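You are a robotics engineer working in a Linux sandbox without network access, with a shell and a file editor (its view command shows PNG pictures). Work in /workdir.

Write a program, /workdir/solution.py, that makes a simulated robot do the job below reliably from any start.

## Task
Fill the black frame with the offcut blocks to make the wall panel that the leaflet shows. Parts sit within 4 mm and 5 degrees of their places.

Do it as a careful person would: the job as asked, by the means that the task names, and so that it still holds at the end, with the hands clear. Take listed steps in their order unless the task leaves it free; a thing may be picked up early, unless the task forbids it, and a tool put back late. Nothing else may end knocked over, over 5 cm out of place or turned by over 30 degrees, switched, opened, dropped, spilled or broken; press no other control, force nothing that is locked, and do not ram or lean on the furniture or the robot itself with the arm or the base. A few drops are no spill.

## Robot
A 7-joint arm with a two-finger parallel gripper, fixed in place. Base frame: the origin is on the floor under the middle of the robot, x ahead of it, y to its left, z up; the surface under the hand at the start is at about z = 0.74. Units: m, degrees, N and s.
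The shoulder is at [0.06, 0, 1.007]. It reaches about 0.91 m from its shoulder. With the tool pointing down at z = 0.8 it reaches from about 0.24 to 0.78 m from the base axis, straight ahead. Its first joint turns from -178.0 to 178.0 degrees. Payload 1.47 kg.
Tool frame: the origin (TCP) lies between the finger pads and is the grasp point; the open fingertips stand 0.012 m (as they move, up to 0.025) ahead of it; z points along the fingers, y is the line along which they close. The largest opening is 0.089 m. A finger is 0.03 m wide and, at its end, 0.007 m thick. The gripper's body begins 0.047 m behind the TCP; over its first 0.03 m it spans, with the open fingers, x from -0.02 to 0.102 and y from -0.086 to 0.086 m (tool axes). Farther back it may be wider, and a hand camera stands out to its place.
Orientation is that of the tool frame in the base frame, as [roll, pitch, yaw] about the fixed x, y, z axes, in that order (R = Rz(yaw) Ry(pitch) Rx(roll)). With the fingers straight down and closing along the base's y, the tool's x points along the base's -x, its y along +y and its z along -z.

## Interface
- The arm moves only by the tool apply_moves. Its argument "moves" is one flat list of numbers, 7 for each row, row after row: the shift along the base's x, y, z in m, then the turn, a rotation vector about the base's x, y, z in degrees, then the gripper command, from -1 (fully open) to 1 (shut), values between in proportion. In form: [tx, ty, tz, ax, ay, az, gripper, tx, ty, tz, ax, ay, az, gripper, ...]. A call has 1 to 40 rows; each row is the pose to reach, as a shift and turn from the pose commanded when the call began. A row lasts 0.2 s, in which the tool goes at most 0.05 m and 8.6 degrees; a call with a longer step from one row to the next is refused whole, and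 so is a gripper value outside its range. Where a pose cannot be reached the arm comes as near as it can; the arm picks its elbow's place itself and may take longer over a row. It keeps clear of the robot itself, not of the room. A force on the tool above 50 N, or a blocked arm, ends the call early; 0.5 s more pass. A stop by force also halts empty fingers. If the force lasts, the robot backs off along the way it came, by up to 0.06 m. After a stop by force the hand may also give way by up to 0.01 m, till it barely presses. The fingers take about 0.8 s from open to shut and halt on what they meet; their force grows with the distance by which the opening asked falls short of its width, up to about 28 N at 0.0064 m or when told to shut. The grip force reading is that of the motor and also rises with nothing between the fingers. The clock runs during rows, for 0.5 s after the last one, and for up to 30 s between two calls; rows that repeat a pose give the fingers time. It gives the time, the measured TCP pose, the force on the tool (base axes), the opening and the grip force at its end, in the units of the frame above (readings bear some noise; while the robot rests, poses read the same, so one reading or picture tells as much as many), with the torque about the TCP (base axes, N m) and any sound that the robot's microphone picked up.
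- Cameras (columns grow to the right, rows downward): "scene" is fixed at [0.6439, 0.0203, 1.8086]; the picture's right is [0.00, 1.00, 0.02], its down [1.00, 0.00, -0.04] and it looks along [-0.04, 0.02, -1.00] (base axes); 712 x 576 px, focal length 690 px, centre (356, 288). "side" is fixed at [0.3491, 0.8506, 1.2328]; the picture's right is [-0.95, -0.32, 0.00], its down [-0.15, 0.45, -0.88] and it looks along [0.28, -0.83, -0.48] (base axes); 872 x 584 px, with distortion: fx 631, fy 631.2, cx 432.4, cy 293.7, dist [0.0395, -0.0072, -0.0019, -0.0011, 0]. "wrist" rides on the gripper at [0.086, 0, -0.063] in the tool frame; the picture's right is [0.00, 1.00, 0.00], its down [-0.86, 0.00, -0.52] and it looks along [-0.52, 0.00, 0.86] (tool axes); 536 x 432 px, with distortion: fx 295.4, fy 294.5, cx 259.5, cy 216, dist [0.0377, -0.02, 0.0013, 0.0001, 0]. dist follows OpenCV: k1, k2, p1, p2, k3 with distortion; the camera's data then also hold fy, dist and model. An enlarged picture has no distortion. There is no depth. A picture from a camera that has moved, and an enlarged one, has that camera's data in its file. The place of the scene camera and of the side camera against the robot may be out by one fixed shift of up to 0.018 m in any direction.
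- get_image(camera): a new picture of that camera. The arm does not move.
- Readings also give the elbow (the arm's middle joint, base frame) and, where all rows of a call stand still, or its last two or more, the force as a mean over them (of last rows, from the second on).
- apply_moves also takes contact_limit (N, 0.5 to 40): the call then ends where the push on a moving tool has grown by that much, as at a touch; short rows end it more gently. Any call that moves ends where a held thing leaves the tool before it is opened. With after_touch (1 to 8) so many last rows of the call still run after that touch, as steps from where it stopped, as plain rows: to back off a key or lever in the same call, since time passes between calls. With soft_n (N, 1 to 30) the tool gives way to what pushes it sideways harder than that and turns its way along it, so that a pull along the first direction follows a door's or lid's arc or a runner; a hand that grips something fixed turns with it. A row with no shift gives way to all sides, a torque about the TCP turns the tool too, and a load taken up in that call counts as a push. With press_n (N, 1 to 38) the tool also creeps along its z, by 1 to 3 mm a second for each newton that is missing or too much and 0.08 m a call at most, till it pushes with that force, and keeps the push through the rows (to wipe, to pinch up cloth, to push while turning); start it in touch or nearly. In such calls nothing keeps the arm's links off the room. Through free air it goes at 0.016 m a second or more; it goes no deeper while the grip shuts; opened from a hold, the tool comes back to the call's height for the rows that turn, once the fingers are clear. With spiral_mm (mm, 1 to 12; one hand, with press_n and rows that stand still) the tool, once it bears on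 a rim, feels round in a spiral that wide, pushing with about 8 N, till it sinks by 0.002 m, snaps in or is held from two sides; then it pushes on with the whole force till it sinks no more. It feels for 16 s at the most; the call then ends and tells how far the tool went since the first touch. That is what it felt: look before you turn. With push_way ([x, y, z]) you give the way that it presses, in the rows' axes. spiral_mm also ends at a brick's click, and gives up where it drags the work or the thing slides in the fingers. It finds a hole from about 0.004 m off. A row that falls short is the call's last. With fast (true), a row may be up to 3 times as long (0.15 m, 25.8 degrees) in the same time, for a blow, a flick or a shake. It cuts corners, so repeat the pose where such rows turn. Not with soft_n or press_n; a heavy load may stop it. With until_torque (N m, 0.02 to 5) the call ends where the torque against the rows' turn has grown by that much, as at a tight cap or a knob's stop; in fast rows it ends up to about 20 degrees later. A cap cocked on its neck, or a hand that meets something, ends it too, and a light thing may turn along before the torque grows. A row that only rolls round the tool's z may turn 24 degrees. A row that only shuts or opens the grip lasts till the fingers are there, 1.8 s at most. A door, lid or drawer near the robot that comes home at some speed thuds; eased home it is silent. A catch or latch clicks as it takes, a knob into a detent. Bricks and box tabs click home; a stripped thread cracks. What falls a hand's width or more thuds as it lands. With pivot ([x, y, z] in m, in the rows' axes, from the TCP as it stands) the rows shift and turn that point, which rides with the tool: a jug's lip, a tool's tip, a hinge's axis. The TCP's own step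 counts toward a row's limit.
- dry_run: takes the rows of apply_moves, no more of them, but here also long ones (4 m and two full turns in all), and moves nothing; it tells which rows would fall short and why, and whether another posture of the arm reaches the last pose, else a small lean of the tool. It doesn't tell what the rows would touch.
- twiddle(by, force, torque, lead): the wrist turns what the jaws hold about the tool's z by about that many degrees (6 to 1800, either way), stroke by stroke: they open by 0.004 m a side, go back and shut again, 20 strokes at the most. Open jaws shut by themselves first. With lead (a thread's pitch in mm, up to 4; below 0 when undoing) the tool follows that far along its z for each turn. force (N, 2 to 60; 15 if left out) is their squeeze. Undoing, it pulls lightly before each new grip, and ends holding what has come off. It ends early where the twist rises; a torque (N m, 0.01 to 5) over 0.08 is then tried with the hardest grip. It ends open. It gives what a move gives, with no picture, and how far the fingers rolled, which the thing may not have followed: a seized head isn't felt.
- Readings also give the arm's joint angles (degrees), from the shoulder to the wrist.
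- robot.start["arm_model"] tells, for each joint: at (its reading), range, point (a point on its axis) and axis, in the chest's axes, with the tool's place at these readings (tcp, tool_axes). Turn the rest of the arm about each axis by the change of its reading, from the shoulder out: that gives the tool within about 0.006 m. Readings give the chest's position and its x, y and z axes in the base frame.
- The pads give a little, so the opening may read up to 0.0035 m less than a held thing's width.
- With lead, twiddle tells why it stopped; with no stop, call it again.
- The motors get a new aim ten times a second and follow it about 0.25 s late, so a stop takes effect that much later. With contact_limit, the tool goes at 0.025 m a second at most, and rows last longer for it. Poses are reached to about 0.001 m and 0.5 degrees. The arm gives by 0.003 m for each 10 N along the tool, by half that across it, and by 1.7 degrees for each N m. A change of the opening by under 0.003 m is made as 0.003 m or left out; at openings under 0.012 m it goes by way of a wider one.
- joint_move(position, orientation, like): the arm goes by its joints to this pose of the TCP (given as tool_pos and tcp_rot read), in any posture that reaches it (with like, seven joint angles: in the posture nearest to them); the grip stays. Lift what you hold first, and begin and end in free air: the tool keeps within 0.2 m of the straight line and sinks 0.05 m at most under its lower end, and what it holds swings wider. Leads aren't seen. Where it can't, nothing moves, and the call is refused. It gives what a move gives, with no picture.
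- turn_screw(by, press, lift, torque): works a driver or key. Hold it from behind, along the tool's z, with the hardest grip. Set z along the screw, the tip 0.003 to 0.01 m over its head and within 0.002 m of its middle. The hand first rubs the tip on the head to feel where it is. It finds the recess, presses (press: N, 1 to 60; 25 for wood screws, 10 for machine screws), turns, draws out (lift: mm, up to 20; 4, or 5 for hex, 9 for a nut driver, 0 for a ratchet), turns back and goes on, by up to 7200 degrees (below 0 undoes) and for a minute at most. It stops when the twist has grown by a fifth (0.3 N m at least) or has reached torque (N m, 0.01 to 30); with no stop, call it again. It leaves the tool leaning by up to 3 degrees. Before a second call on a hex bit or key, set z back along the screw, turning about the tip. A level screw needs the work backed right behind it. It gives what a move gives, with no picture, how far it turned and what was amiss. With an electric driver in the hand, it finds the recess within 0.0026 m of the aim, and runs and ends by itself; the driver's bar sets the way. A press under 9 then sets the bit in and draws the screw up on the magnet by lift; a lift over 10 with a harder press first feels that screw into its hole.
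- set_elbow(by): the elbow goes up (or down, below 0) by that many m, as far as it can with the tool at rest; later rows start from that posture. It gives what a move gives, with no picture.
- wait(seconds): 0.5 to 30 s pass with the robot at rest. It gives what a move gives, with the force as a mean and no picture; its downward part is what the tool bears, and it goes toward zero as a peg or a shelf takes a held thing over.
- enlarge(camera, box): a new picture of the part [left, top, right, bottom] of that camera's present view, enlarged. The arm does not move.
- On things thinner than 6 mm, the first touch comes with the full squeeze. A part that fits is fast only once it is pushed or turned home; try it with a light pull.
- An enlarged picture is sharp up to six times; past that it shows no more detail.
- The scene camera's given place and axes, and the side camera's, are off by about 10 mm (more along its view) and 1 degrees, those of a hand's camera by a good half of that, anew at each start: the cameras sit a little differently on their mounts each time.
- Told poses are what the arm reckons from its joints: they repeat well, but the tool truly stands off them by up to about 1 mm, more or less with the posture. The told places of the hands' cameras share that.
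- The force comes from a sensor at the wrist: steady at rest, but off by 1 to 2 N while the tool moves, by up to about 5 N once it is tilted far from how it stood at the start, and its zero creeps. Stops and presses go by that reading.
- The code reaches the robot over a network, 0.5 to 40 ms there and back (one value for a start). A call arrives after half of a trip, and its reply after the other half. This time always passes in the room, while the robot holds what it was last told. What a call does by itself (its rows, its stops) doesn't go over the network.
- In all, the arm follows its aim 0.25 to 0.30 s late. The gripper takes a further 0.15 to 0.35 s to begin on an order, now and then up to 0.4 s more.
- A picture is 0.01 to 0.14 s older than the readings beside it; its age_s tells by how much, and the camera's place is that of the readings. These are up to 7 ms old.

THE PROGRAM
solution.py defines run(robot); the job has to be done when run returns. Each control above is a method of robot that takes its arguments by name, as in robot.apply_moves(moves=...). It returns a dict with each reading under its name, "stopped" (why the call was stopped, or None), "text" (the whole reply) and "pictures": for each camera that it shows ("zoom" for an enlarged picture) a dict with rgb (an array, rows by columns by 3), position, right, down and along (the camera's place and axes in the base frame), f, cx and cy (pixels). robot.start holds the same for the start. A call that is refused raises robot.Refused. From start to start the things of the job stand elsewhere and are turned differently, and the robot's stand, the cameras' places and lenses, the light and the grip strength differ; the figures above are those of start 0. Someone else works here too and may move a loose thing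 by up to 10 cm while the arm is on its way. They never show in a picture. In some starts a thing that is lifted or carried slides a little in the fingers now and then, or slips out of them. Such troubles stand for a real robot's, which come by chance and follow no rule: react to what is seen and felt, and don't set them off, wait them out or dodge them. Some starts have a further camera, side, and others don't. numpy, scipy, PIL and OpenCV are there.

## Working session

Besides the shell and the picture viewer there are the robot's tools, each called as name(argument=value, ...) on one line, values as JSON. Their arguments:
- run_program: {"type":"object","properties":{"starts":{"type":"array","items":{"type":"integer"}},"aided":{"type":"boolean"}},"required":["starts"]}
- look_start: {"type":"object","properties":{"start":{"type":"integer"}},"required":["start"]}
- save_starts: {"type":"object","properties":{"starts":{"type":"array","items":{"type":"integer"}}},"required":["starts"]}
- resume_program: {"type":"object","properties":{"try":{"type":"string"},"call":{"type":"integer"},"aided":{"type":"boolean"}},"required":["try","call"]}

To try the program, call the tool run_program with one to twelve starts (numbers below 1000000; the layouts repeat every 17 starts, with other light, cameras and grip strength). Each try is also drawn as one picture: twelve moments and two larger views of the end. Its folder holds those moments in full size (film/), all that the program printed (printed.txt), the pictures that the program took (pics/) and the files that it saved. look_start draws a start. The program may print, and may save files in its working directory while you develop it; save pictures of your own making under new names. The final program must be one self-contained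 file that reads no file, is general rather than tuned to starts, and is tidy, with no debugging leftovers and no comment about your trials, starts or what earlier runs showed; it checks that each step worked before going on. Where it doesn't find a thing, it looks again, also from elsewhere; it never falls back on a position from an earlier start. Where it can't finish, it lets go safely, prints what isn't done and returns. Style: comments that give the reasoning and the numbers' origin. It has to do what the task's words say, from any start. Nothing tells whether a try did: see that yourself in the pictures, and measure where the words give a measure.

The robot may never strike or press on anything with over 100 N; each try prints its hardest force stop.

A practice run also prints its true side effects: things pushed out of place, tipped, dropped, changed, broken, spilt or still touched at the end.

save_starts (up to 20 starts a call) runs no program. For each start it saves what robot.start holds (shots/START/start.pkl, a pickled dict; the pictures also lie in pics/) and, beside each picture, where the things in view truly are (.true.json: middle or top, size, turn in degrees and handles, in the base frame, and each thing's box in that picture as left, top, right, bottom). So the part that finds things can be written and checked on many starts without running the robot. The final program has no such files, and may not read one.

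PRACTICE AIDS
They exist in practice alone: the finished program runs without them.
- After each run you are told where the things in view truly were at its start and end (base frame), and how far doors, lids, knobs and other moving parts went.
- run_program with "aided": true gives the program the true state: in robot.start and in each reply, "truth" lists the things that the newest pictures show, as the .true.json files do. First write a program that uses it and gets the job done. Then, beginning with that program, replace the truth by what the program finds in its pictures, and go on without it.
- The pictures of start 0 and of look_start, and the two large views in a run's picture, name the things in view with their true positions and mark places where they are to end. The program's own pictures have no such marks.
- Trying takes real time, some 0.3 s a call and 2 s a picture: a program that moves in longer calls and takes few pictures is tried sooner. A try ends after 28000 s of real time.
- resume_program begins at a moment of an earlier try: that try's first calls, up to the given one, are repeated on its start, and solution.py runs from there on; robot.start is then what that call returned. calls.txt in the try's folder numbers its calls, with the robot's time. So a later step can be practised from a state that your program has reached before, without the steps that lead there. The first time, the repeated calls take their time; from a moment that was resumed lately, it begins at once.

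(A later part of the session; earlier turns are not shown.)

View /workdir/pics/leaf.png

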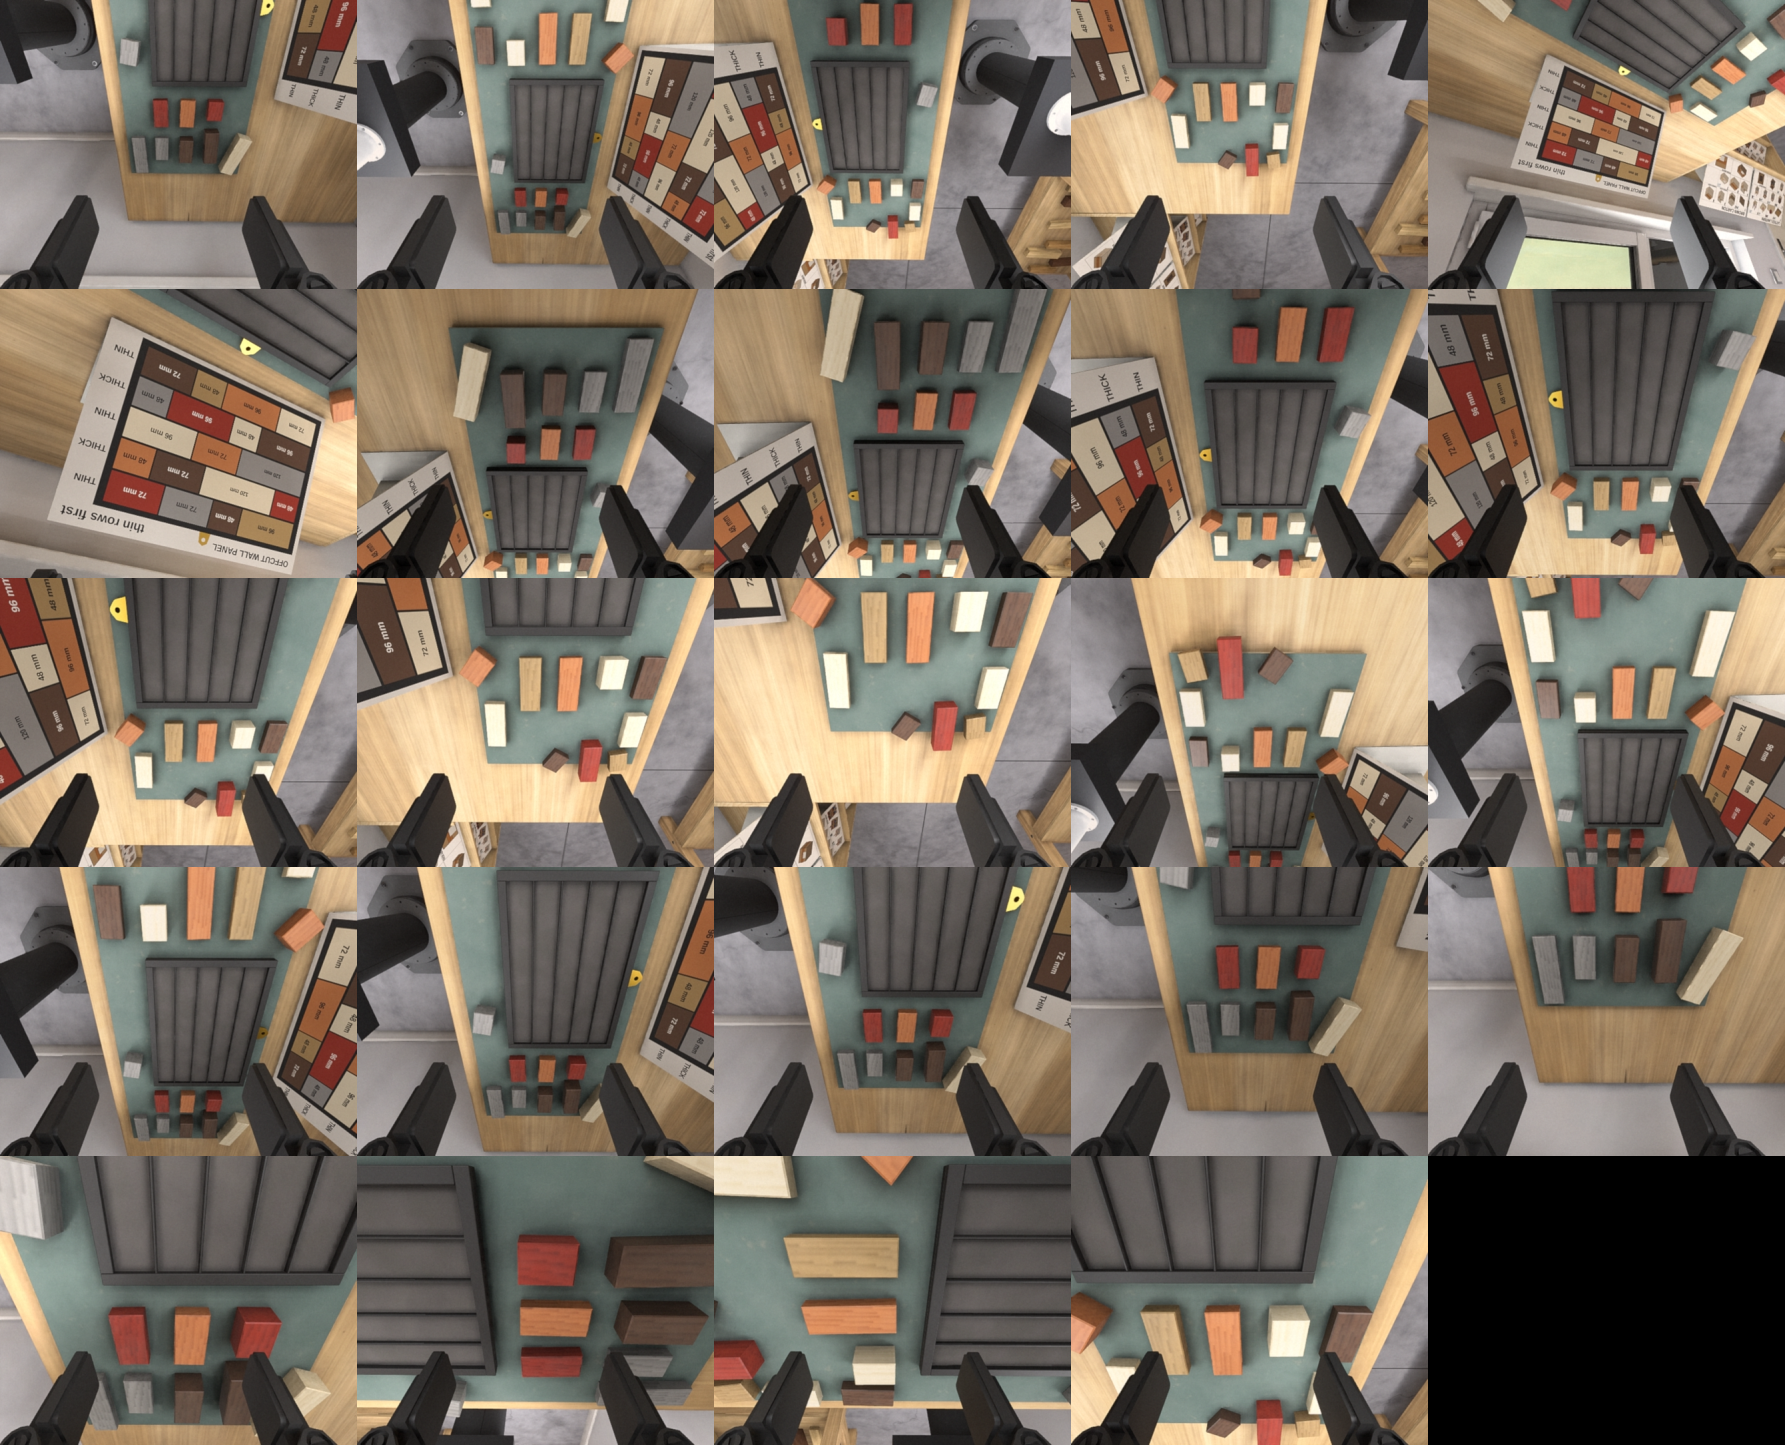

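View /workdir/pics/sheet.png

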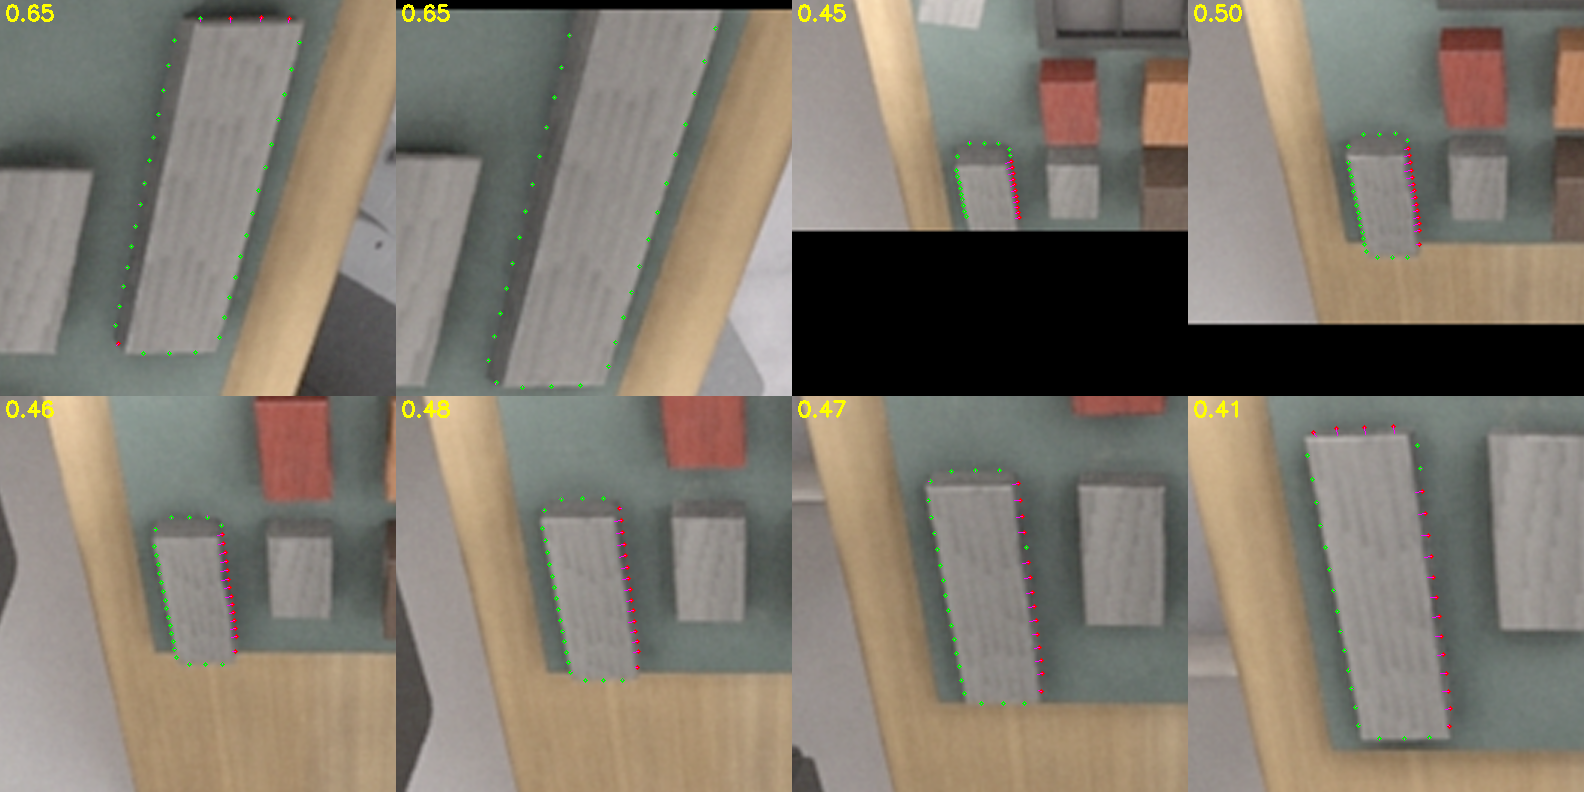

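```bash
cd /workdir; ls parts dev runs; wc -l parts/*; cat build.sh; cat parts/00_head* parts/10_geom* parts/15_kit* parts/20_arm*
```

```text
dev:
blocks.pkl
cal.pkl
collect.py
kin.py
lib.py
m1.py
m2.py
r1.py
sheet.py
t1.py
t10.py
t2.py
t3.py
t4.py
t5.py
t6.py
t7.py
t8.py
t9.py
tail.py

parts:
00_head.py
10_geom.py
15_kit.py
20_arm.py
30_view.py
40_frame.py
42_leaflet.py
45_blocks.py
50_grasp.py
60_job.py

runs:
002_start6
003_start0
004_start0
005_start0
006_start0
007_start1
008_start0
009_start10
009_start11
009_start13
009_start3
009_start4
009_start6
009_start7
009_start9
010_start8
    7 parts/00_head.py
  107 parts/10_geom.py
   18 parts/15_kit.py
  180 parts/20_arm.py
  283 parts/30_view.py
   71 parts/40_frame.py
   94 parts/42_leaflet.py
  161 parts/45_blocks.py
   43 parts/50_grasp.py
  450 parts/60_job.py
 1414 total
#!/bin/sh
# dev build (with logging) by default; "final" strips the note() calls
cd /workdir
if [ "$1" = final ]; then python3 dev/strip.py; else cat parts/*.py dev/tail.py > solution.py; fi
python3 -c "import ast;ast.parse(open('/workdir/solution.py').read())"
import itertools
import math

import cv2
import numpy as np
from scipy import ndimage, optimize
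from scipy.spatial.transform import Rotation

# ------------------------------------------------------------------ geometry

UP = np.array([0.0, 0.0, 1.0])
CORNERS = np.array(list(itertools.product((-1, 1), repeat=3)), float)


def turn(vector):
    """Rotation matrix of a rotation vector in radians."""
    return cv2.Rodrigues(np.asarray(vector, float))[0]


def turn_of(matrix):
    return Rotation.from_matrix(matrix).as_rotvec()


def pose(position=(0, 0, 0), rotation=None):
    T = np.eye(4)
    T[:3, 3] = position
    if rotation is not None:
        T[:3, :3] = rotation
    return T


def level_pose(position, yaw):
    return pose(position, turn(UP * yaw))


def yaw_of(T):
    return np.arctan2(T[1, 0], T[0, 0])


def tilt_of(T):
    """Angle between a pose's z axis and the vertical, whichever way up."""
    return np.arccos(min(1.0, abs(T[2, 2])))


def wrap(angle, period=2 * np.pi):
    return (angle + period / 2) % period - period / 2


def unit(v):
    return v / np.maximum(np.linalg.norm(v, axis=-1, keepdims=True), 1e-12)


def to_world(T, points):
    return np.asarray(points) @ T[:3, :3].T + T[:3, 3]


def to_local(T, points):
    return (np.asarray(points) - T[:3, 3]) @ T[:3, :3]


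def nudged(T, twist):
    """T shifted and turned along its own axes."""
    return T @ pose(twist[:3], turn(twist[3:]))


class Box:
    """A cuboid: the pose of its middle and its size along its own axes."""

    def __init__(self, T, size):
        self.T, self.size = T, np.array(size, float)
        self.radius = math.hypot(*size) / 2

    @property
    def centre(self):
        return self.T[:3, 3]

    def corners(self):
        return to_world(self.T, CORNERS * self.size / 2)

    def carried_by(self, T):
        return type(self)(T @ self.T, self.size)

    def distance(self, points):
        """Distance of points from the surface, below zero inside."""
        over = np.abs(to_local(self.T, points)) - self.size / 2
        return np.linalg.norm(np.maximum(over, 0), axis=-1) + np.minimum(over.max(axis=-1), 0)

    def may_hide(self, eye, other):
        """A quick test by the spheres round the two boxes."""
        a, b = self.centre - eye, other.centre - eye
        return math.dist(a * min(1.0, a @ b / (a @ a)), b * min(1.0, a @ b / (b @ b))) < self.radius + other.radius

    def hides(self, eye, points, margin):
        """Which sight lines from the eye to the points pass through the box."""
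        a = to_local(self.T, eye)
        way = to_local(self.T, points) - a
        way = np.where(np.abs(way) < 1e-9, 1e-9, way)
        half = self.size / 2 + margin
        t0, t1 = (-half - a) / way, (half - a) / way
        enter, leave = np.minimum(t0, t1).max(axis=-1), np.maximum(t0, t1).min(axis=-1)
        return (enter < leave) & (enter < 1) & (leave > 0)

    def gap(self, other):
        """Widest separation along the 15 separating axes, below zero where the boxes overlap."""
        A, B = self.T[:3, :3].T, other.T[:3, :3].T
        crossed = np.cross(A[:, None], B[None]).reshape(9, 3)
        axes = np.vstack([A, B, unit(crossed[np.linalg.norm(crossed, axis=1) > 1e-3])])
        spans = np.abs(axes @ A.T) @ self.size + np.abs(axes @ B.T) @ other.size
        return (np.abs(axes @ (other.centre - self.centre)) - spans / 2).max()


def box_between(low, high):
    low, high = np.array(low, float), np.array(high, float)
    return Box(pose((low + high) / 2), np.abs(high - low))


# ------------------------------------------------------------------ the kit

TABLE = 0.740            # height of the table, as the robot's description gives it
MAT = 0.012              # thickness of the green mat
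UNIT = 0.024             # every length on the leaflet is a multiple of this
LENGTHS = (0.048, 0.072, 0.096, 0.120)
WIDTH = 0.036            # of every block
THIN, THICK = 0.017, 0.031   # blocks are within 1 mm of these
BEVEL = 0.0015           # on all edges of a block

# The frame's own axes: x along the rows (to the right on the leaflet), y toward the hanger.
FRAME_SIZE = np.array([0.314, 0.222, 0.016])
INSIDE = np.array([0.290, 0.198])   # 2 mm longer than a row
PITCH = 0.040            # from row to row: a 38 mm channel and a 2 mm rib
DEPTH = 0.007            # from the rim down to the floor
ROW_COUNT, ROW_UNITS = 5, 12


# ------------------------------------------------------------------ the arm

WIDEST = 0.089           # largest opening
FINGER = 0.030           # width of a finger
ROW_STEP, ROW_TURN, ROWS = 0.04, np.radians(8), 40   # a little under the limits of a row


def tip_length(opening):
    """How far the fingertips stand ahead of the TCP.

    They swing on an arc: 25 mm at the most (near 18 mm opening) and 12 mm when fully open.
    """
    return 0.025 - 0.013 * ((opening - 0.018) / (WIDEST - 0.018)) ** 2


def finger_boxes(opening):
    """The fingers in the tool frame: 7 mm thick at their ends and thicker toward the knuckles."""
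    tip, inner = tip_length(opening), opening / 2
    parts = ((0.008, tip - 0.005, tip), (0.014, tip - 0.040, tip - 0.005), (0.040, -0.050, tip - 0.040))
    return [box_between((-FINGER / 2, side * inner, back), (FINGER / 2, side * (inner + thick), front))
            for side in (-1, 1) for thick, back, front in parts]


def hand_boxes(opening):
    """Fingers, gripper body, hand camera with its bracket, and wrist in the tool frame."""
    return finger_boxes(opening) + [
        box_between((-0.025, -0.086, -0.080), (0.025, 0.086, -0.047)),
        box_between((-0.050, -0.070, -0.150), (0.045, 0.070, -0.080)),
        box_between((0.0, -0.020, -0.120), (0.104, 0.020, -0.047)),
        box_between((-0.060, -0.060, -0.330), (0.060, 0.060, -0.150))]


def tool_down(position, heading):
    """Tool pose with the fingers straight down and its x (the camera's side) toward the heading."""
    return pose(position, turn(UP * heading) @ np.diag([1.0, -1.0, -1.0]))


def backed_off(T, distance):
    return nudged(T, (0, 0, -distance, 0, 0, 0))


def shifted(T, shift):
    return pose(T[:3, 3] + shift, T[:3, :3])


def azimuth(position):
    return np.arctan2(position[1], position[0])


def twist_and_lean(T):
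    """A tool orientation as a turn from the radial direction and a lean from straight down.

    The turn is, but for its sign, the last joint's angle, so it must never pass 180 degrees.
    """
    axis = np.cross(-UP, T[:3, 2])
    lean = unit(axis) * np.arctan2(np.linalg.norm(axis), -T[2, 2])
    return wrap(yaw_of(turn(-lean) @ T[:3, :3]) - azimuth(T[:3, 3])), lean


def path_between(A, B, step=ROW_STEP):
    """Poses along the straight line from A to B, turning the way that the last joint allows."""
    (twist_a, lean_a), (twist_b, lean_b) = twist_and_lean(A), twist_and_lean(B)
    way = B[:3, 3] - A[:3, 3]
    count = max(1, int(np.ceil(np.linalg.norm(way) / step)))
    while True:
        poses = []
        for s in np.arange(count + 1) / count:
            p = A[:3, 3] + s * way
            T = tool_down(p, azimuth(p) + twist_a + s * (twist_b - twist_a))
            poses.append(pose(p, turn(lean_a + s * (lean_b - lean_a)) @ T[:3, :3]))
        cosine = min((np.sum(a[:3, :3] * b[:3, :3]) - 1) / 2 for a, b in zip(poses, poses[1:]))
        if cosine >= np.cos(ROW_TURN):
            return poses[1:]
        count += 1 + count // 8


class Kinematics:
    """The arm's model, to tell beforehand which poses it reaches with room to spare."""

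    # Joint ranges in degrees with the elbow up: short of the stops, of the stretched elbow
    # (joint 4 near 26) and of the straight wrist (joint 6 at 0).
    LOW = np.radians([-170, -110, -1, 32, -100, 25, -160])
    HIGH = np.radians([170, 112, 1, 178, 100, 150, 160])

    def __init__(self, start):
        model = start["arm_model"]
        chest = pose(start["chest position"], np.array(start["chest axes"]).T)
        self.at = np.radians(model["at"])
        self.points = to_world(chest, model["point"])
        self.axes = unit(np.array(model["axis"]) @ chest[:3, :3].T)
        self.tool = chest @ pose(model["tcp"], Rotation.from_matrix(np.array(model["tool_axes"]).T).as_matrix())

    def forward(self, q):
        T, points, axes = np.eye(4), [], []
        for point, axis, angle in zip(self.points, self.axes, q - self.at):
            points.append(to_world(T, point))
            axes.append(T[:3, :3] @ axis)
            R = turn(axis * angle)
            T = T @ pose(point - R @ point, R)
        return T @ self.tool, np.array(points), np.array(axes)

    def solve(self, T):
        """Joint angles for a tool pose with the elbow up, or None."""
        q = np.array([azimuth(T[:3, 3]), 0.3, 0.0, 1.8, 0.0, 1.0, -twist_and_lean(T)[0]])
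        for _ in range(40):
            now, points, axes = self.forward(q)
            error = np.r_[T[:3, 3] - now[:3, 3], 0.3 * turn_of(T[:3, :3] @ now[:3, :3].T)]
            if np.linalg.norm(error) < 3e-4:
                return q
            J = np.vstack([np.cross(axes, now[:3, 3] - points).T, 0.3 * axes.T])
            J[:, 2] = 0
            step = J.T @ np.linalg.solve(J @ J.T + 1e-5 * np.eye(6), error)
            moved = np.clip(q + step * min(1.0, 0.4 / np.abs(step).max()), self.LOW, self.HIGH)
            if np.abs(moved - q).max() < 1e-4:
                break
            q = moved
        return None


class Arm:
    """Moves to absolute poses, and keeps the newest readings."""

    def __init__(self, robot):
        self.robot = robot
        self.kinematics = Kinematics(robot.start)
        self.read(robot.start)
        self.aim, self.samples = self.T.copy(), 1
        self.opening = WIDEST

    def read(self, reply):
        self.T = pose(reply["tool_pos"], Rotation.from_euler("xyz", reply["tcp_rot"], degrees=True).as_matrix())
        self.width, self.force = reply["width"], np.array(reply["force"])
        self.joints = np.radians(reply["joint angles"])
        self.stopped = reply["stopped"]

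    def reaches(self, T):
        return self.kinematics.solve(T) is not None

    def follow(self, poses, **options):
        """Run through the poses; False if the arm stopped or fell short on the way."""
        for first in range(0, len(poses), ROWS):
            part = poses[first:first + ROWS]
            rows = [np.r_[T[:3, 3] - self.aim[:3, 3], np.degrees(turn_of(T[:3, :3] @ self.aim[:3, :3].T)),
                          1 - 2 * self.opening / WIDEST] for T in part]
            self.read(self.robot.apply_moves(moves=np.concatenate(rows).tolist(), **options))
            miss = np.linalg.inv(part[-1]) @ self.T
            miss = np.r_[miss[:3, 3], turn_of(miss[:3, :3])]
            if self.stopped or np.linalg.norm(miss[:3]) > 0.004 or np.linalg.norm(miss[3:]) > 0.04:
                self.aim, self.samples = self.T.copy(), 1
                return False
            # Rows count from the commanded pose, which is never told.  The tool comes to rest
            # some 0.4 mm about it, so the mean of the last few misses keeps track of it.
            moved = np.linalg.norm(part[-1][:3, 3] - self.aim[:3, 3]) > 0.002
            self.samples = min(self.samples + moved, 6)
            self.aim = nudged(part[-1], miss * moved / self.samples)
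        return True

    def move(self, goal, step=ROW_STEP):
        """Go to the goal on a straight line, and come to rest there."""
        return self.follow(path_between(self.aim, goal, step) + [goal])

    def feel(self, goal, limit=4.0, slow=0.0):
        """Go toward the goal till the tool meets something (then False), the last stretch at half pace."""
        way = goal[:3, 3] - self.aim[:3, 3]
        slowing = shifted(goal, -unit(way) * min(slow, np.linalg.norm(way)))
        poses = path_between(self.aim, slowing, 0.005) + (path_between(slowing, goal, 0.002) if slow else [])
        return self.follow(poses, contact_limit=limit)

    def set_opening(self, opening):
        self.opening = float(np.clip(opening, 0, WIDEST))
        self.follow([self.aim] * 3)

    def unwind(self, T):
        """Go by the joints to a pose in free air, into the elbow-up posture that all plans assume."""
        angles = Rotation.from_matrix(T[:3, :3]).as_euler("xyz", degrees=True)
        self.read(self.robot.joint_move(position=T[:3, 3].tolist(), orientation=angles.tolist(),
                                        like=np.degrees(self.kinematics.solve(T)).tolist()))
        self.aim, self.samples = self.T.copy(), 1
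```

```bash
cd /workdir; cat parts/30_view* parts/40_frame*
```

```text
# ------------------------------------------------------------------ pictures and edges

# Tones are brightness, red against green and yellow against blue, of the logarithms of the colours:
# so contrasts are the same in sun and shade.  Hue changes only where one material ends, while
# brightness also changes at shadows and grain, so hue counts for more.
TONES = np.array([[0.15, 0.15, 0.15], [1, -1, 0], [0.5, 0.5, -1]], np.float32).T
FIXED = 1e-6   # the spread of an unknown that is not to change
MOUNT_SPREAD = (0.008, 0.008, 0.012, 0.01, 0.01, 0.01)   # m and rad, as the robot's description says


class Mount:
    """How the hand camera truly sits, against its told place."""

    def __init__(self):
        self.error, self.T = np.zeros(6), np.eye(4)

    def correct(self, step):
        self.error = self.error + step
        self.T = nudged(np.eye(4), self.error)


def camera_pose(picture):
    axes = np.column_stack([picture["right"], picture["down"], picture["along"]])
    return pose(picture["position"], Rotation.from_matrix(axes).as_matrix())


class Camera:
    """The hand camera.  The fixed cameras are too far off, and too badly placed, for this work."""

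    def __init__(self, robot, arm):
        picture = robot.start["pictures"]["wrist"]
        self.robot, self.arm, self.mount = robot, arm, Mount()
        self.size = np.array(picture["rgb"].shape[1::-1])
        self.on_tool = np.linalg.inv(arm.T) @ camera_pose(picture)

    def take(self, held=None, low=0, high=np.inf):
        """A view, or its part between two corners.  Enlarged pictures come free of distortion."""
        box = [int(x) for corner in (low, high) for x in np.clip(corner, 0, self.size)]
        picture = self.robot.enlarge(camera="wrist", box=box)["pictures"]["zoom"]
        return View(picture, self.mount, self.arm.T, self.arm.width, held)

    def aimed(self, eye, target):
        """The tool pose that looks from the eye at the target, which then stands clear above the fingers."""
        along = unit(np.subtract(target, eye))
        right = unit(np.cross(UP, along))
        axes = np.column_stack([right, np.cross(along, right), along]) @ turn((-np.radians(6), 0, 0))
        return pose(eye, axes) @ np.linalg.inv(self.on_tool)


class View:
    """One picture of the hand camera, free of distortion, with the place it was taken from."""

    def __init__(self, picture, mount, tool, opening, held=None):
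        self.rgb, self.mount, self.tool = picture["rgb"], mount, tool
        self.told, self.f = camera_pose(picture), picture["f"]
        self.middle = np.array([picture["cx"], picture["cy"]]) - 0.5   # OpenCV counts from a pixel's middle
        self.fingers = [box.carried_by(tool) for box in finger_boxes(opening)]
        self.held = [] if held is None else [held.carried_by(tool)]
        self.light = self.rgb.astype(np.float32) + 12   # the offset keeps the grain of dark parts small
        self.tones = np.log(self.light) @ TONES
        self.free = self.clear()

    @property
    def camera(self):
        return self.told @ self.mount.T

    @property
    def eye(self):
        return self.camera[:3, 3]

    def project(self, points):
        local = to_local(self.camera, points)
        return (local[..., :2] / np.maximum(local[..., 2:], 1e-3) * self.f + self.middle).astype(np.float32)

    def sees(self, point):
        column, row = self.project(point)
        return 0 <= row < self.free.shape[0] and 0 <= column < self.free.shape[1] and self.free[int(row), int(column)] > 0

    def sample(self, image, points):
        """Values of an image of this view at points in space; zero outside it."""
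        pixels = self.project(points)
        flat = pixels.reshape(-1, 2)
        flat = np.pad(flat, ((0, -len(flat) % 1024 or 1024), (0, 0))).reshape(-1, 1024, 2)
        values = cv2.remap(image, flat, None, cv2.INTER_LINEAR).reshape((-1,) + image.shape[2:])
        return values[:pixels.size // 2].reshape(pixels.shape[:-1] + image.shape[2:])

    def clear(self, also=()):
        """Image that is 1 where neither the fingers nor the given boxes are in the way."""
        mask = np.zeros(self.rgb.shape[:2], np.float32)
        mask[3:-3, 3:-3] = 1
        for box in self.fingers + list(also):
            outline = self.project(Box(box.T, box.size + 0.006).corners())
            cv2.fillConvexPoly(mask, cv2.convexHull(outline.clip(-3e4, 3e4).astype(np.int32)), 0)
        return mask


class Ground:
    """A level grid over a part of the table, to lay the views over each other as seen from above."""

    def __init__(self, low, high, step):
        self.low, self.step = np.array(low[:2], float), step
        self.x, self.y = np.meshgrid(*(np.arange(a, b, step) for a, b in zip(low[:2], high[:2])))

    def points(self, z):
        return np.dstack([self.x, self.y, np.full_like(self.x, z)])

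    def layers(self, views, z):
        """For each view its tones on the level z, and where it shows them."""
        points = self.points(z)
        for view in views:
            seen = view.sample(view.clear(view.held), points) > 0.99
            if seen.any():
                pixel = (view.eye[2] - z) / view.f
                yield view.sample(cv2.GaussianBlur(view.tones, (0, 0), 0.5 * self.step / pixel), points), seen

    def edge_field(self, views, z):
        """Edges that lie on the level z, as complex numbers with twice the angle of their normal.

        An edge on another level falls on a different spot in each view, and fades in the mean.
        """
        total, count = np.zeros(self.x.shape, np.complex64), np.zeros(self.x.shape, np.float32)
        for tones, seen in self.layers(views, z):
            slope = (cv2.Sobel(tones, cv2.CV_32F, 1, 0) + 1j * cv2.Sobel(tones, cv2.CV_32F, 0, 1)) / 8
            field = (slope ** 2).sum(axis=2)
            seen = ndimage.binary_erosion(seen, iterations=2)
            total += seen * field / (np.abs(field) + 0.02 ** 2)   # 0.02 a step: clear of the grain
            count += seen
        return total / (count + 0.3)

    def rectangles(self, field, sizes, least, turns=45):
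        """Where rectangles of these sizes have edges on all four sides: (score, size, xy, yaw)."""
        rows, columns = field.shape
        side = int(np.hypot(rows, columns)) + 2
        best = np.zeros((len(sizes), rows, columns), np.float32)
        yaws = np.zeros_like(best)
        for yaw in np.arange(turns) * np.pi / turns:
            to_turned = cv2.getRotationMatrix2D((columns / 2, rows / 2), np.degrees(yaw), 1)
            to_turned[:, 2] += (side - columns) / 2, (side - rows) / 2
            ends = cv2.warpAffine((field * np.exp(-2j * yaw)).real.astype(np.float32), to_turned, (side, side))
            for k, size in enumerate(sizes):
                length, width = np.array(size) / self.step
                along = cv2.blur(-ends, (int(length * 0.45) * 2 + 1, 1))
                across = cv2.blur(ends, (1, int(width * 0.4) * 2 + 1))
                sides = [np.roll(along, s * round(width / 2), 0) for s in (-1, 1)]
                sides += [np.roll(across, s * round(length / 2), 1) for s in (-1, 1)]
                score = 0.6 * np.minimum.reduce(sides) + 0.1 * sum(sides)   # the weakest side counts most
                score = cv2.warpAffine(score, to_turned, (columns, rows),
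                                       flags=cv2.INTER_LINEAR | cv2.WARP_INVERSE_MAP)
                yaws[k][score > best[k]] = yaw
                best[k] = np.maximum(best[k], score)
        peaks = (best > least) & (best == ndimage.maximum_filter(best, (1, 9, 9)))
        found = [(best[k, i, j], sizes[k], self.low + np.array([j, i]) * self.step, yaws[k, i, j])
                 for k, i, j in np.argwhere(peaks)]
        return sorted(found, key=lambda item: -item[0])


def box_edges(box, eye, bevel, spacing=0.008):
    """Sample points on the edges of a bevelled box that can be seen from the eye.

    Gives points, directions and weights in the base frame.  The outline weighs most; of the edges
    inside it, each of the bevel's two borders may or may not show, depending on the light.
    """
    half, seen_from = box.size / 2, to_local(box.T, eye)
    points, ways, weights = [], [], []
    for k in range(3):
        i, j = (k + 1) % 3, (k + 2) % 3
        count = max(1, int((box.size[k] - 0.005) / spacing))
        spots = (np.arange(count) - (count - 1) / 2) * (box.size[k] - 0.005) / count
        for si, sj in itertools.product((-1, 1), repeat=2):
            over_i, over_j = si * seen_from[i] - half[i], sj * seen_from[j] - half[j]
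            slope_shows = over_i + over_j + bevel > 0
            for face_shows, inset in ((over_i > 0, (0, bevel)), (over_j > 0, (bevel, 0))):
                if face_shows or slope_shows:
                    p = np.zeros((count, 3))
                    p[:, k], p[:, i], p[:, j] = spots, si * (half[i] - inset[0]), sj * (half[j] - inset[1])
                    points.append(p)
                    ways.append(np.tile(box.T[:3, k], (count, 1)))
                    weights.append(np.full(count, 1.0 if face_shows != slope_shows else INNER))
    return to_world(box.T, np.vstack(points)), np.vstack(ways), np.concatenate(weights)


INNER = 0.15   # weight of an edge inside the outline


class Edges:
    """Where the picture shows the expected edges: how far each lies off, along its normal, in m."""

    def __init__(self, view, box, samples, reach, others=(), outward=None):
        """With outward, an edge counts only as far as the tones change that way on leaving the box."""
        eye, (points, ways, weights) = view.eye, samples
        keep = view.sample(view.free, points) > 0.99
        for other in others:
            if keep.any() and other.may_hide(eye, box):
                keep &= ~other.hides(eye, points, 0.001)
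        self.view, self.points, ways, self.prior = view, points[keep], ways[keep], weights[keep]
        normals = unit(np.cross(self.points - eye, ways))
        self.normals = normals * np.sign(np.sum(normals * (self.points - box.centre), axis=1))[:, None]
        pixel = np.linalg.norm(self.points - eye, axis=1) / view.f
        self.noise = np.hypot(0.0002, 0.4 * pixel)   # 0.2 mm for the told pose and the model's shape
        self.offset = self.strength = np.zeros(len(self.points))
        if not keep.any():
            return
        span = max(1.3 * reach, 3 * np.median(pixel))
        across = np.linspace(-span, span, 41)
        strips = (self.points[:, None, None] + self.normals[:, None, None] * across[:, None, None]
                  + ways[:, None, None] * np.linspace(-0.003, 0.003, 7)[:, None])
        pixels = view.project(strips).clip(0, np.array(view.rgb.shape[1::-1], np.float32) - 1)
        profiles = cv2.remap(view.light, pixels.reshape(len(pixels), -1, 2), None, cv2.INTER_LINEAR)
        profiles = profiles.reshape(len(pixels), 41, 7, 3).mean(axis=2)
        # Divided, not logged: a logarithm would draw a blurred edge toward its darker side.
        profiles = profiles / profiles.mean(axis=1, keepdims=True) @ TONES
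        blur = max(1.5, 0.8 * np.median(pixel) / (span / 20))
        slope = ndimage.gaussian_filter1d(profiles, blur, axis=1, order=1, mode="nearest")
        slope = np.linalg.norm(slope, axis=2) if outward is None else np.maximum(slope @ outward, 0)
        slope *= 2.5 * np.hypot(blur, np.median(pixel) / (span / 20))   # now about the height of the step
        before, at, after = slope[:, :-2], slope[:, 1:-1], slope[:, 2:]
        merit = np.sqrt(at) * ((at >= before) & (at > after)) * np.exp(-0.5 * (across[1:-1] / reach) ** 2)
        pick = np.arange(len(merit)), merit.argmax(axis=1)
        before, at, after = before[pick], at[pick], after[pick]
        between = 0.5 * (before - after) / np.minimum(before - 2 * at + after, -1e-9)
        self.offset = across[1:-1][pick[1]] + between.clip(-0.5, 0.5) * span / 20
        self.strength = (merit[pick] > 0) * at ** 2 / (at ** 2 + 0.05 ** 2)   # a step of 0.05 is a faint edge

    def by_motion(self, T):
        """How each edge shifts when a thing at T moves along and about its own axes."""
        normals = self.normals @ T[:3, :3]
        return np.hstack([normals, np.cross(to_local(T, self.points), normals)])

    def hits(self, tolerance):
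        """How well each expected edge is borne out, from 0 to 1."""
        return self.strength * np.exp(-0.5 * (self.offset / np.hypot(tolerance, self.noise)) ** 2)


def robust_step(edges, jacobians, reach, spread, now):
    """The change of the unknowns that lays most edges on their places.

    The unknowns stand at 'now' and are expected within 'spread' of zero.  Edges that
    disagree with the rest (shadows, neighbours, grain) lose their weight round by round.
    """
    J = np.vstack(jacobians)
    offset, noise = (np.concatenate([getattr(e, name) for e in edges]) for name in ("offset", "noise"))
    noise = np.hypot(noise, reach / 4)
    base = np.concatenate([e.prior * e.strength for e in edges]) / noise ** 2 / 4   # neighbours err alike
    stiffness = 1 / np.asarray(spread, float) ** 2
    weight = base
    for _ in range(6):
        information = J.T @ (J * weight[:, None]) + np.diag(stiffness)
        step = np.linalg.solve(information, J.T @ (weight * offset) - stiffness * now)
        weight = base / (1 + ((offset - J @ step) / noise) ** 2) ** 2
    return step, np.sqrt(np.diag(np.linalg.inv(information)))


def agreement(edges, tolerance):
    """The share of the expected edges that the pictures show; low as well where few are in sight."""
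    return sum(e.prior @ e.hits(tolerance) for e in edges) / max(sum(e.prior.sum() for e in edges), 10)


def fit(views, things, spreads, reaches, others=(), calibrate=False):
    """Lay things on their edges in the views, looking less far for the edges round by round.

    Each thing has seven unknowns: three shifts, three turns and one measure of its size; its
    spread tells how far each may be off.  With calibrate, the camera's mount is found along with
    them.  Gives the things, and how sure each of their unknowns is.
    """
    mount, count = views[0].mount, len(things)
    spread = np.concatenate([*spreads, MOUNT_SPREAD if calibrate else [FIXED] * 6])
    total = np.r_[np.zeros(7 * count), mount.error * calibrate]
    for reach in reaches:
        edges, jacobians = [], []
        for k, thing in enumerate(things):
            for e in thing.edges(views, reach, [*others, *things[:k], *things[k + 1:]]):
                J = np.zeros((len(e.points), len(total)))
                J[:, 7 * k:7 * k + 7] = np.c_[e.by_motion(thing.T), thing.by_size(e)]
                J[:, -6:] = -e.by_motion(e.view.camera)
                edges.append(e)
                jacobians.append(J)
        step, doubt = robust_step(edges, jacobians, reach, spread, total)
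        total += step
        things = [thing.changed(step[7 * k:7 * k + 7]) for k, thing in enumerate(things)]
        mount.correct(step[-6:] * calibrate)
    return things, doubt[:-6].reshape(count, 7)


# ------------------------------------------------------------------ the frame

TO_GREEN = np.array([0.1, -1.0, -0.2])   # how the tones change from the black frame to the green mat


class Frame(Box):
    """The black frame, without its hanger.  Its size is its outline as the pictures show it."""

    LYING = (0.02, 0.02, FIXED, FIXED, FIXED, 0.1, FIXED)
    NUDGED = (0.003, 0.003, FIXED, FIXED, FIXED, 0.01, FIXED)   # since it was last seen
    SHADED = LYING[:6] + (0.001,)   # the shade at its foot may make it look a little larger

    def edges(self, views, reach, others):
        """The outline only: rim and ribs are black on black, and hardly show."""
        found = []
        for view in views:
            points, ways, weights = box_edges(self, view.eye, 0.0005, 0.010)
            keep = (weights == 1) & (np.abs(to_local(self.T, points)[:, 0]) > 0.025)   # clear of the hanger
            samples = points[keep], ways[keep], weights[keep]
            found.append(Edges(view, self, samples, reach, [*others, *view.held], TO_GREEN))
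        return found

    def by_size(self, edges):
        return np.abs(edges.normals @ self.T[:3, :2]).sum(axis=1)

    def changed(self, step):
        return Frame(nudged(self.T, step[:6]), self.size + np.array([2, 2, 0]) * step[6])


def search_frame(views, low, high, others=()):
    """The frame within an area, either way round, or None."""
    ground = Ground(low, high, 0.004)
    field = ground.edge_field(views, TABLE + MAT + FRAME_SIZE[2] * 0.75)
    best, least = None, 0.25
    for _, _, xy, yaw in ground.rectangles(field, [FRAME_SIZE[:2]], 0.1, turns=120)[:6]:
        frame = Frame(level_pose((*xy, TABLE + MAT + FRAME_SIZE[2] / 2), yaw), FRAME_SIZE)
        (frame,), _ = fit(views, [frame], [Frame.LYING], (0.010, 0.007, 0.005, 0.003), others)
        share = agreement(frame.edges(views, 0.006, others), 0.004)   # lenient: the mount may be unknown yet
        if share > least:
            best, least = frame, share
    return best


def hanger_side(views, frame):
    """Above zero where the brass hanger is on the frame's +y side, below zero on its -y side."""
    spots = np.array([(x, 0.111 + y, -0.006) for x in (-0.010, -0.007, 0.007, 0.010) for y in (0.006, 0.009, 0.012)])
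    yellow = []
    for side in (1, -1):
        values = []
        for view in views:
            tab, beside = (to_world(frame.T, (spots + (dx, 0, 0)) * (1, side, 1)) for dx in (0, 0.04))
            if view.sample(view.clear(view.held), np.vstack([tab, beside])).min() > 0.99:
                values.append(np.median(view.sample(view.tones, tab) - view.sample(view.tones, beside), axis=0)[1:].sum())
        yellow.append(np.median(values) if values else 0.0)
    return yellow[0] - yellow[1]


def find_mat(views, frame):
    """The mat: the smallest rectangle round the green area that the frame lies on."""
    ground = Ground(frame.centre - 0.6, frame.centre + 0.6, 0.004)
    layers = np.ma.array([np.ma.array(tones @ TO_GREEN, mask=~seen) for tones, seen in ground.layers(views, TABLE + MAT)])
    green = np.ma.median(layers, axis=0).filled(-1)
    away = frame.distance(ground.points(frame.centre[2]))
    black, round_it = np.median(green[away < 0]), np.percentile(green[(away > 0) & (away < 0.05)], 75)
    mask = green > black + 0.45 * (round_it - black)
    labels = ndimage.label(mask | (away < 0.02))[0]
    mask = ndimage.binary_opening(mask & (labels == labels[away < 0][0]), iterations=2)
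    xy, size, angle = cv2.minAreaRect(np.c_[ground.x[mask], ground.y[mask]].astype(np.float32))
    return Box(level_pose((*xy, TABLE + MAT / 2), np.radians(angle)), (*np.add(size, ground.step), MAT))
```

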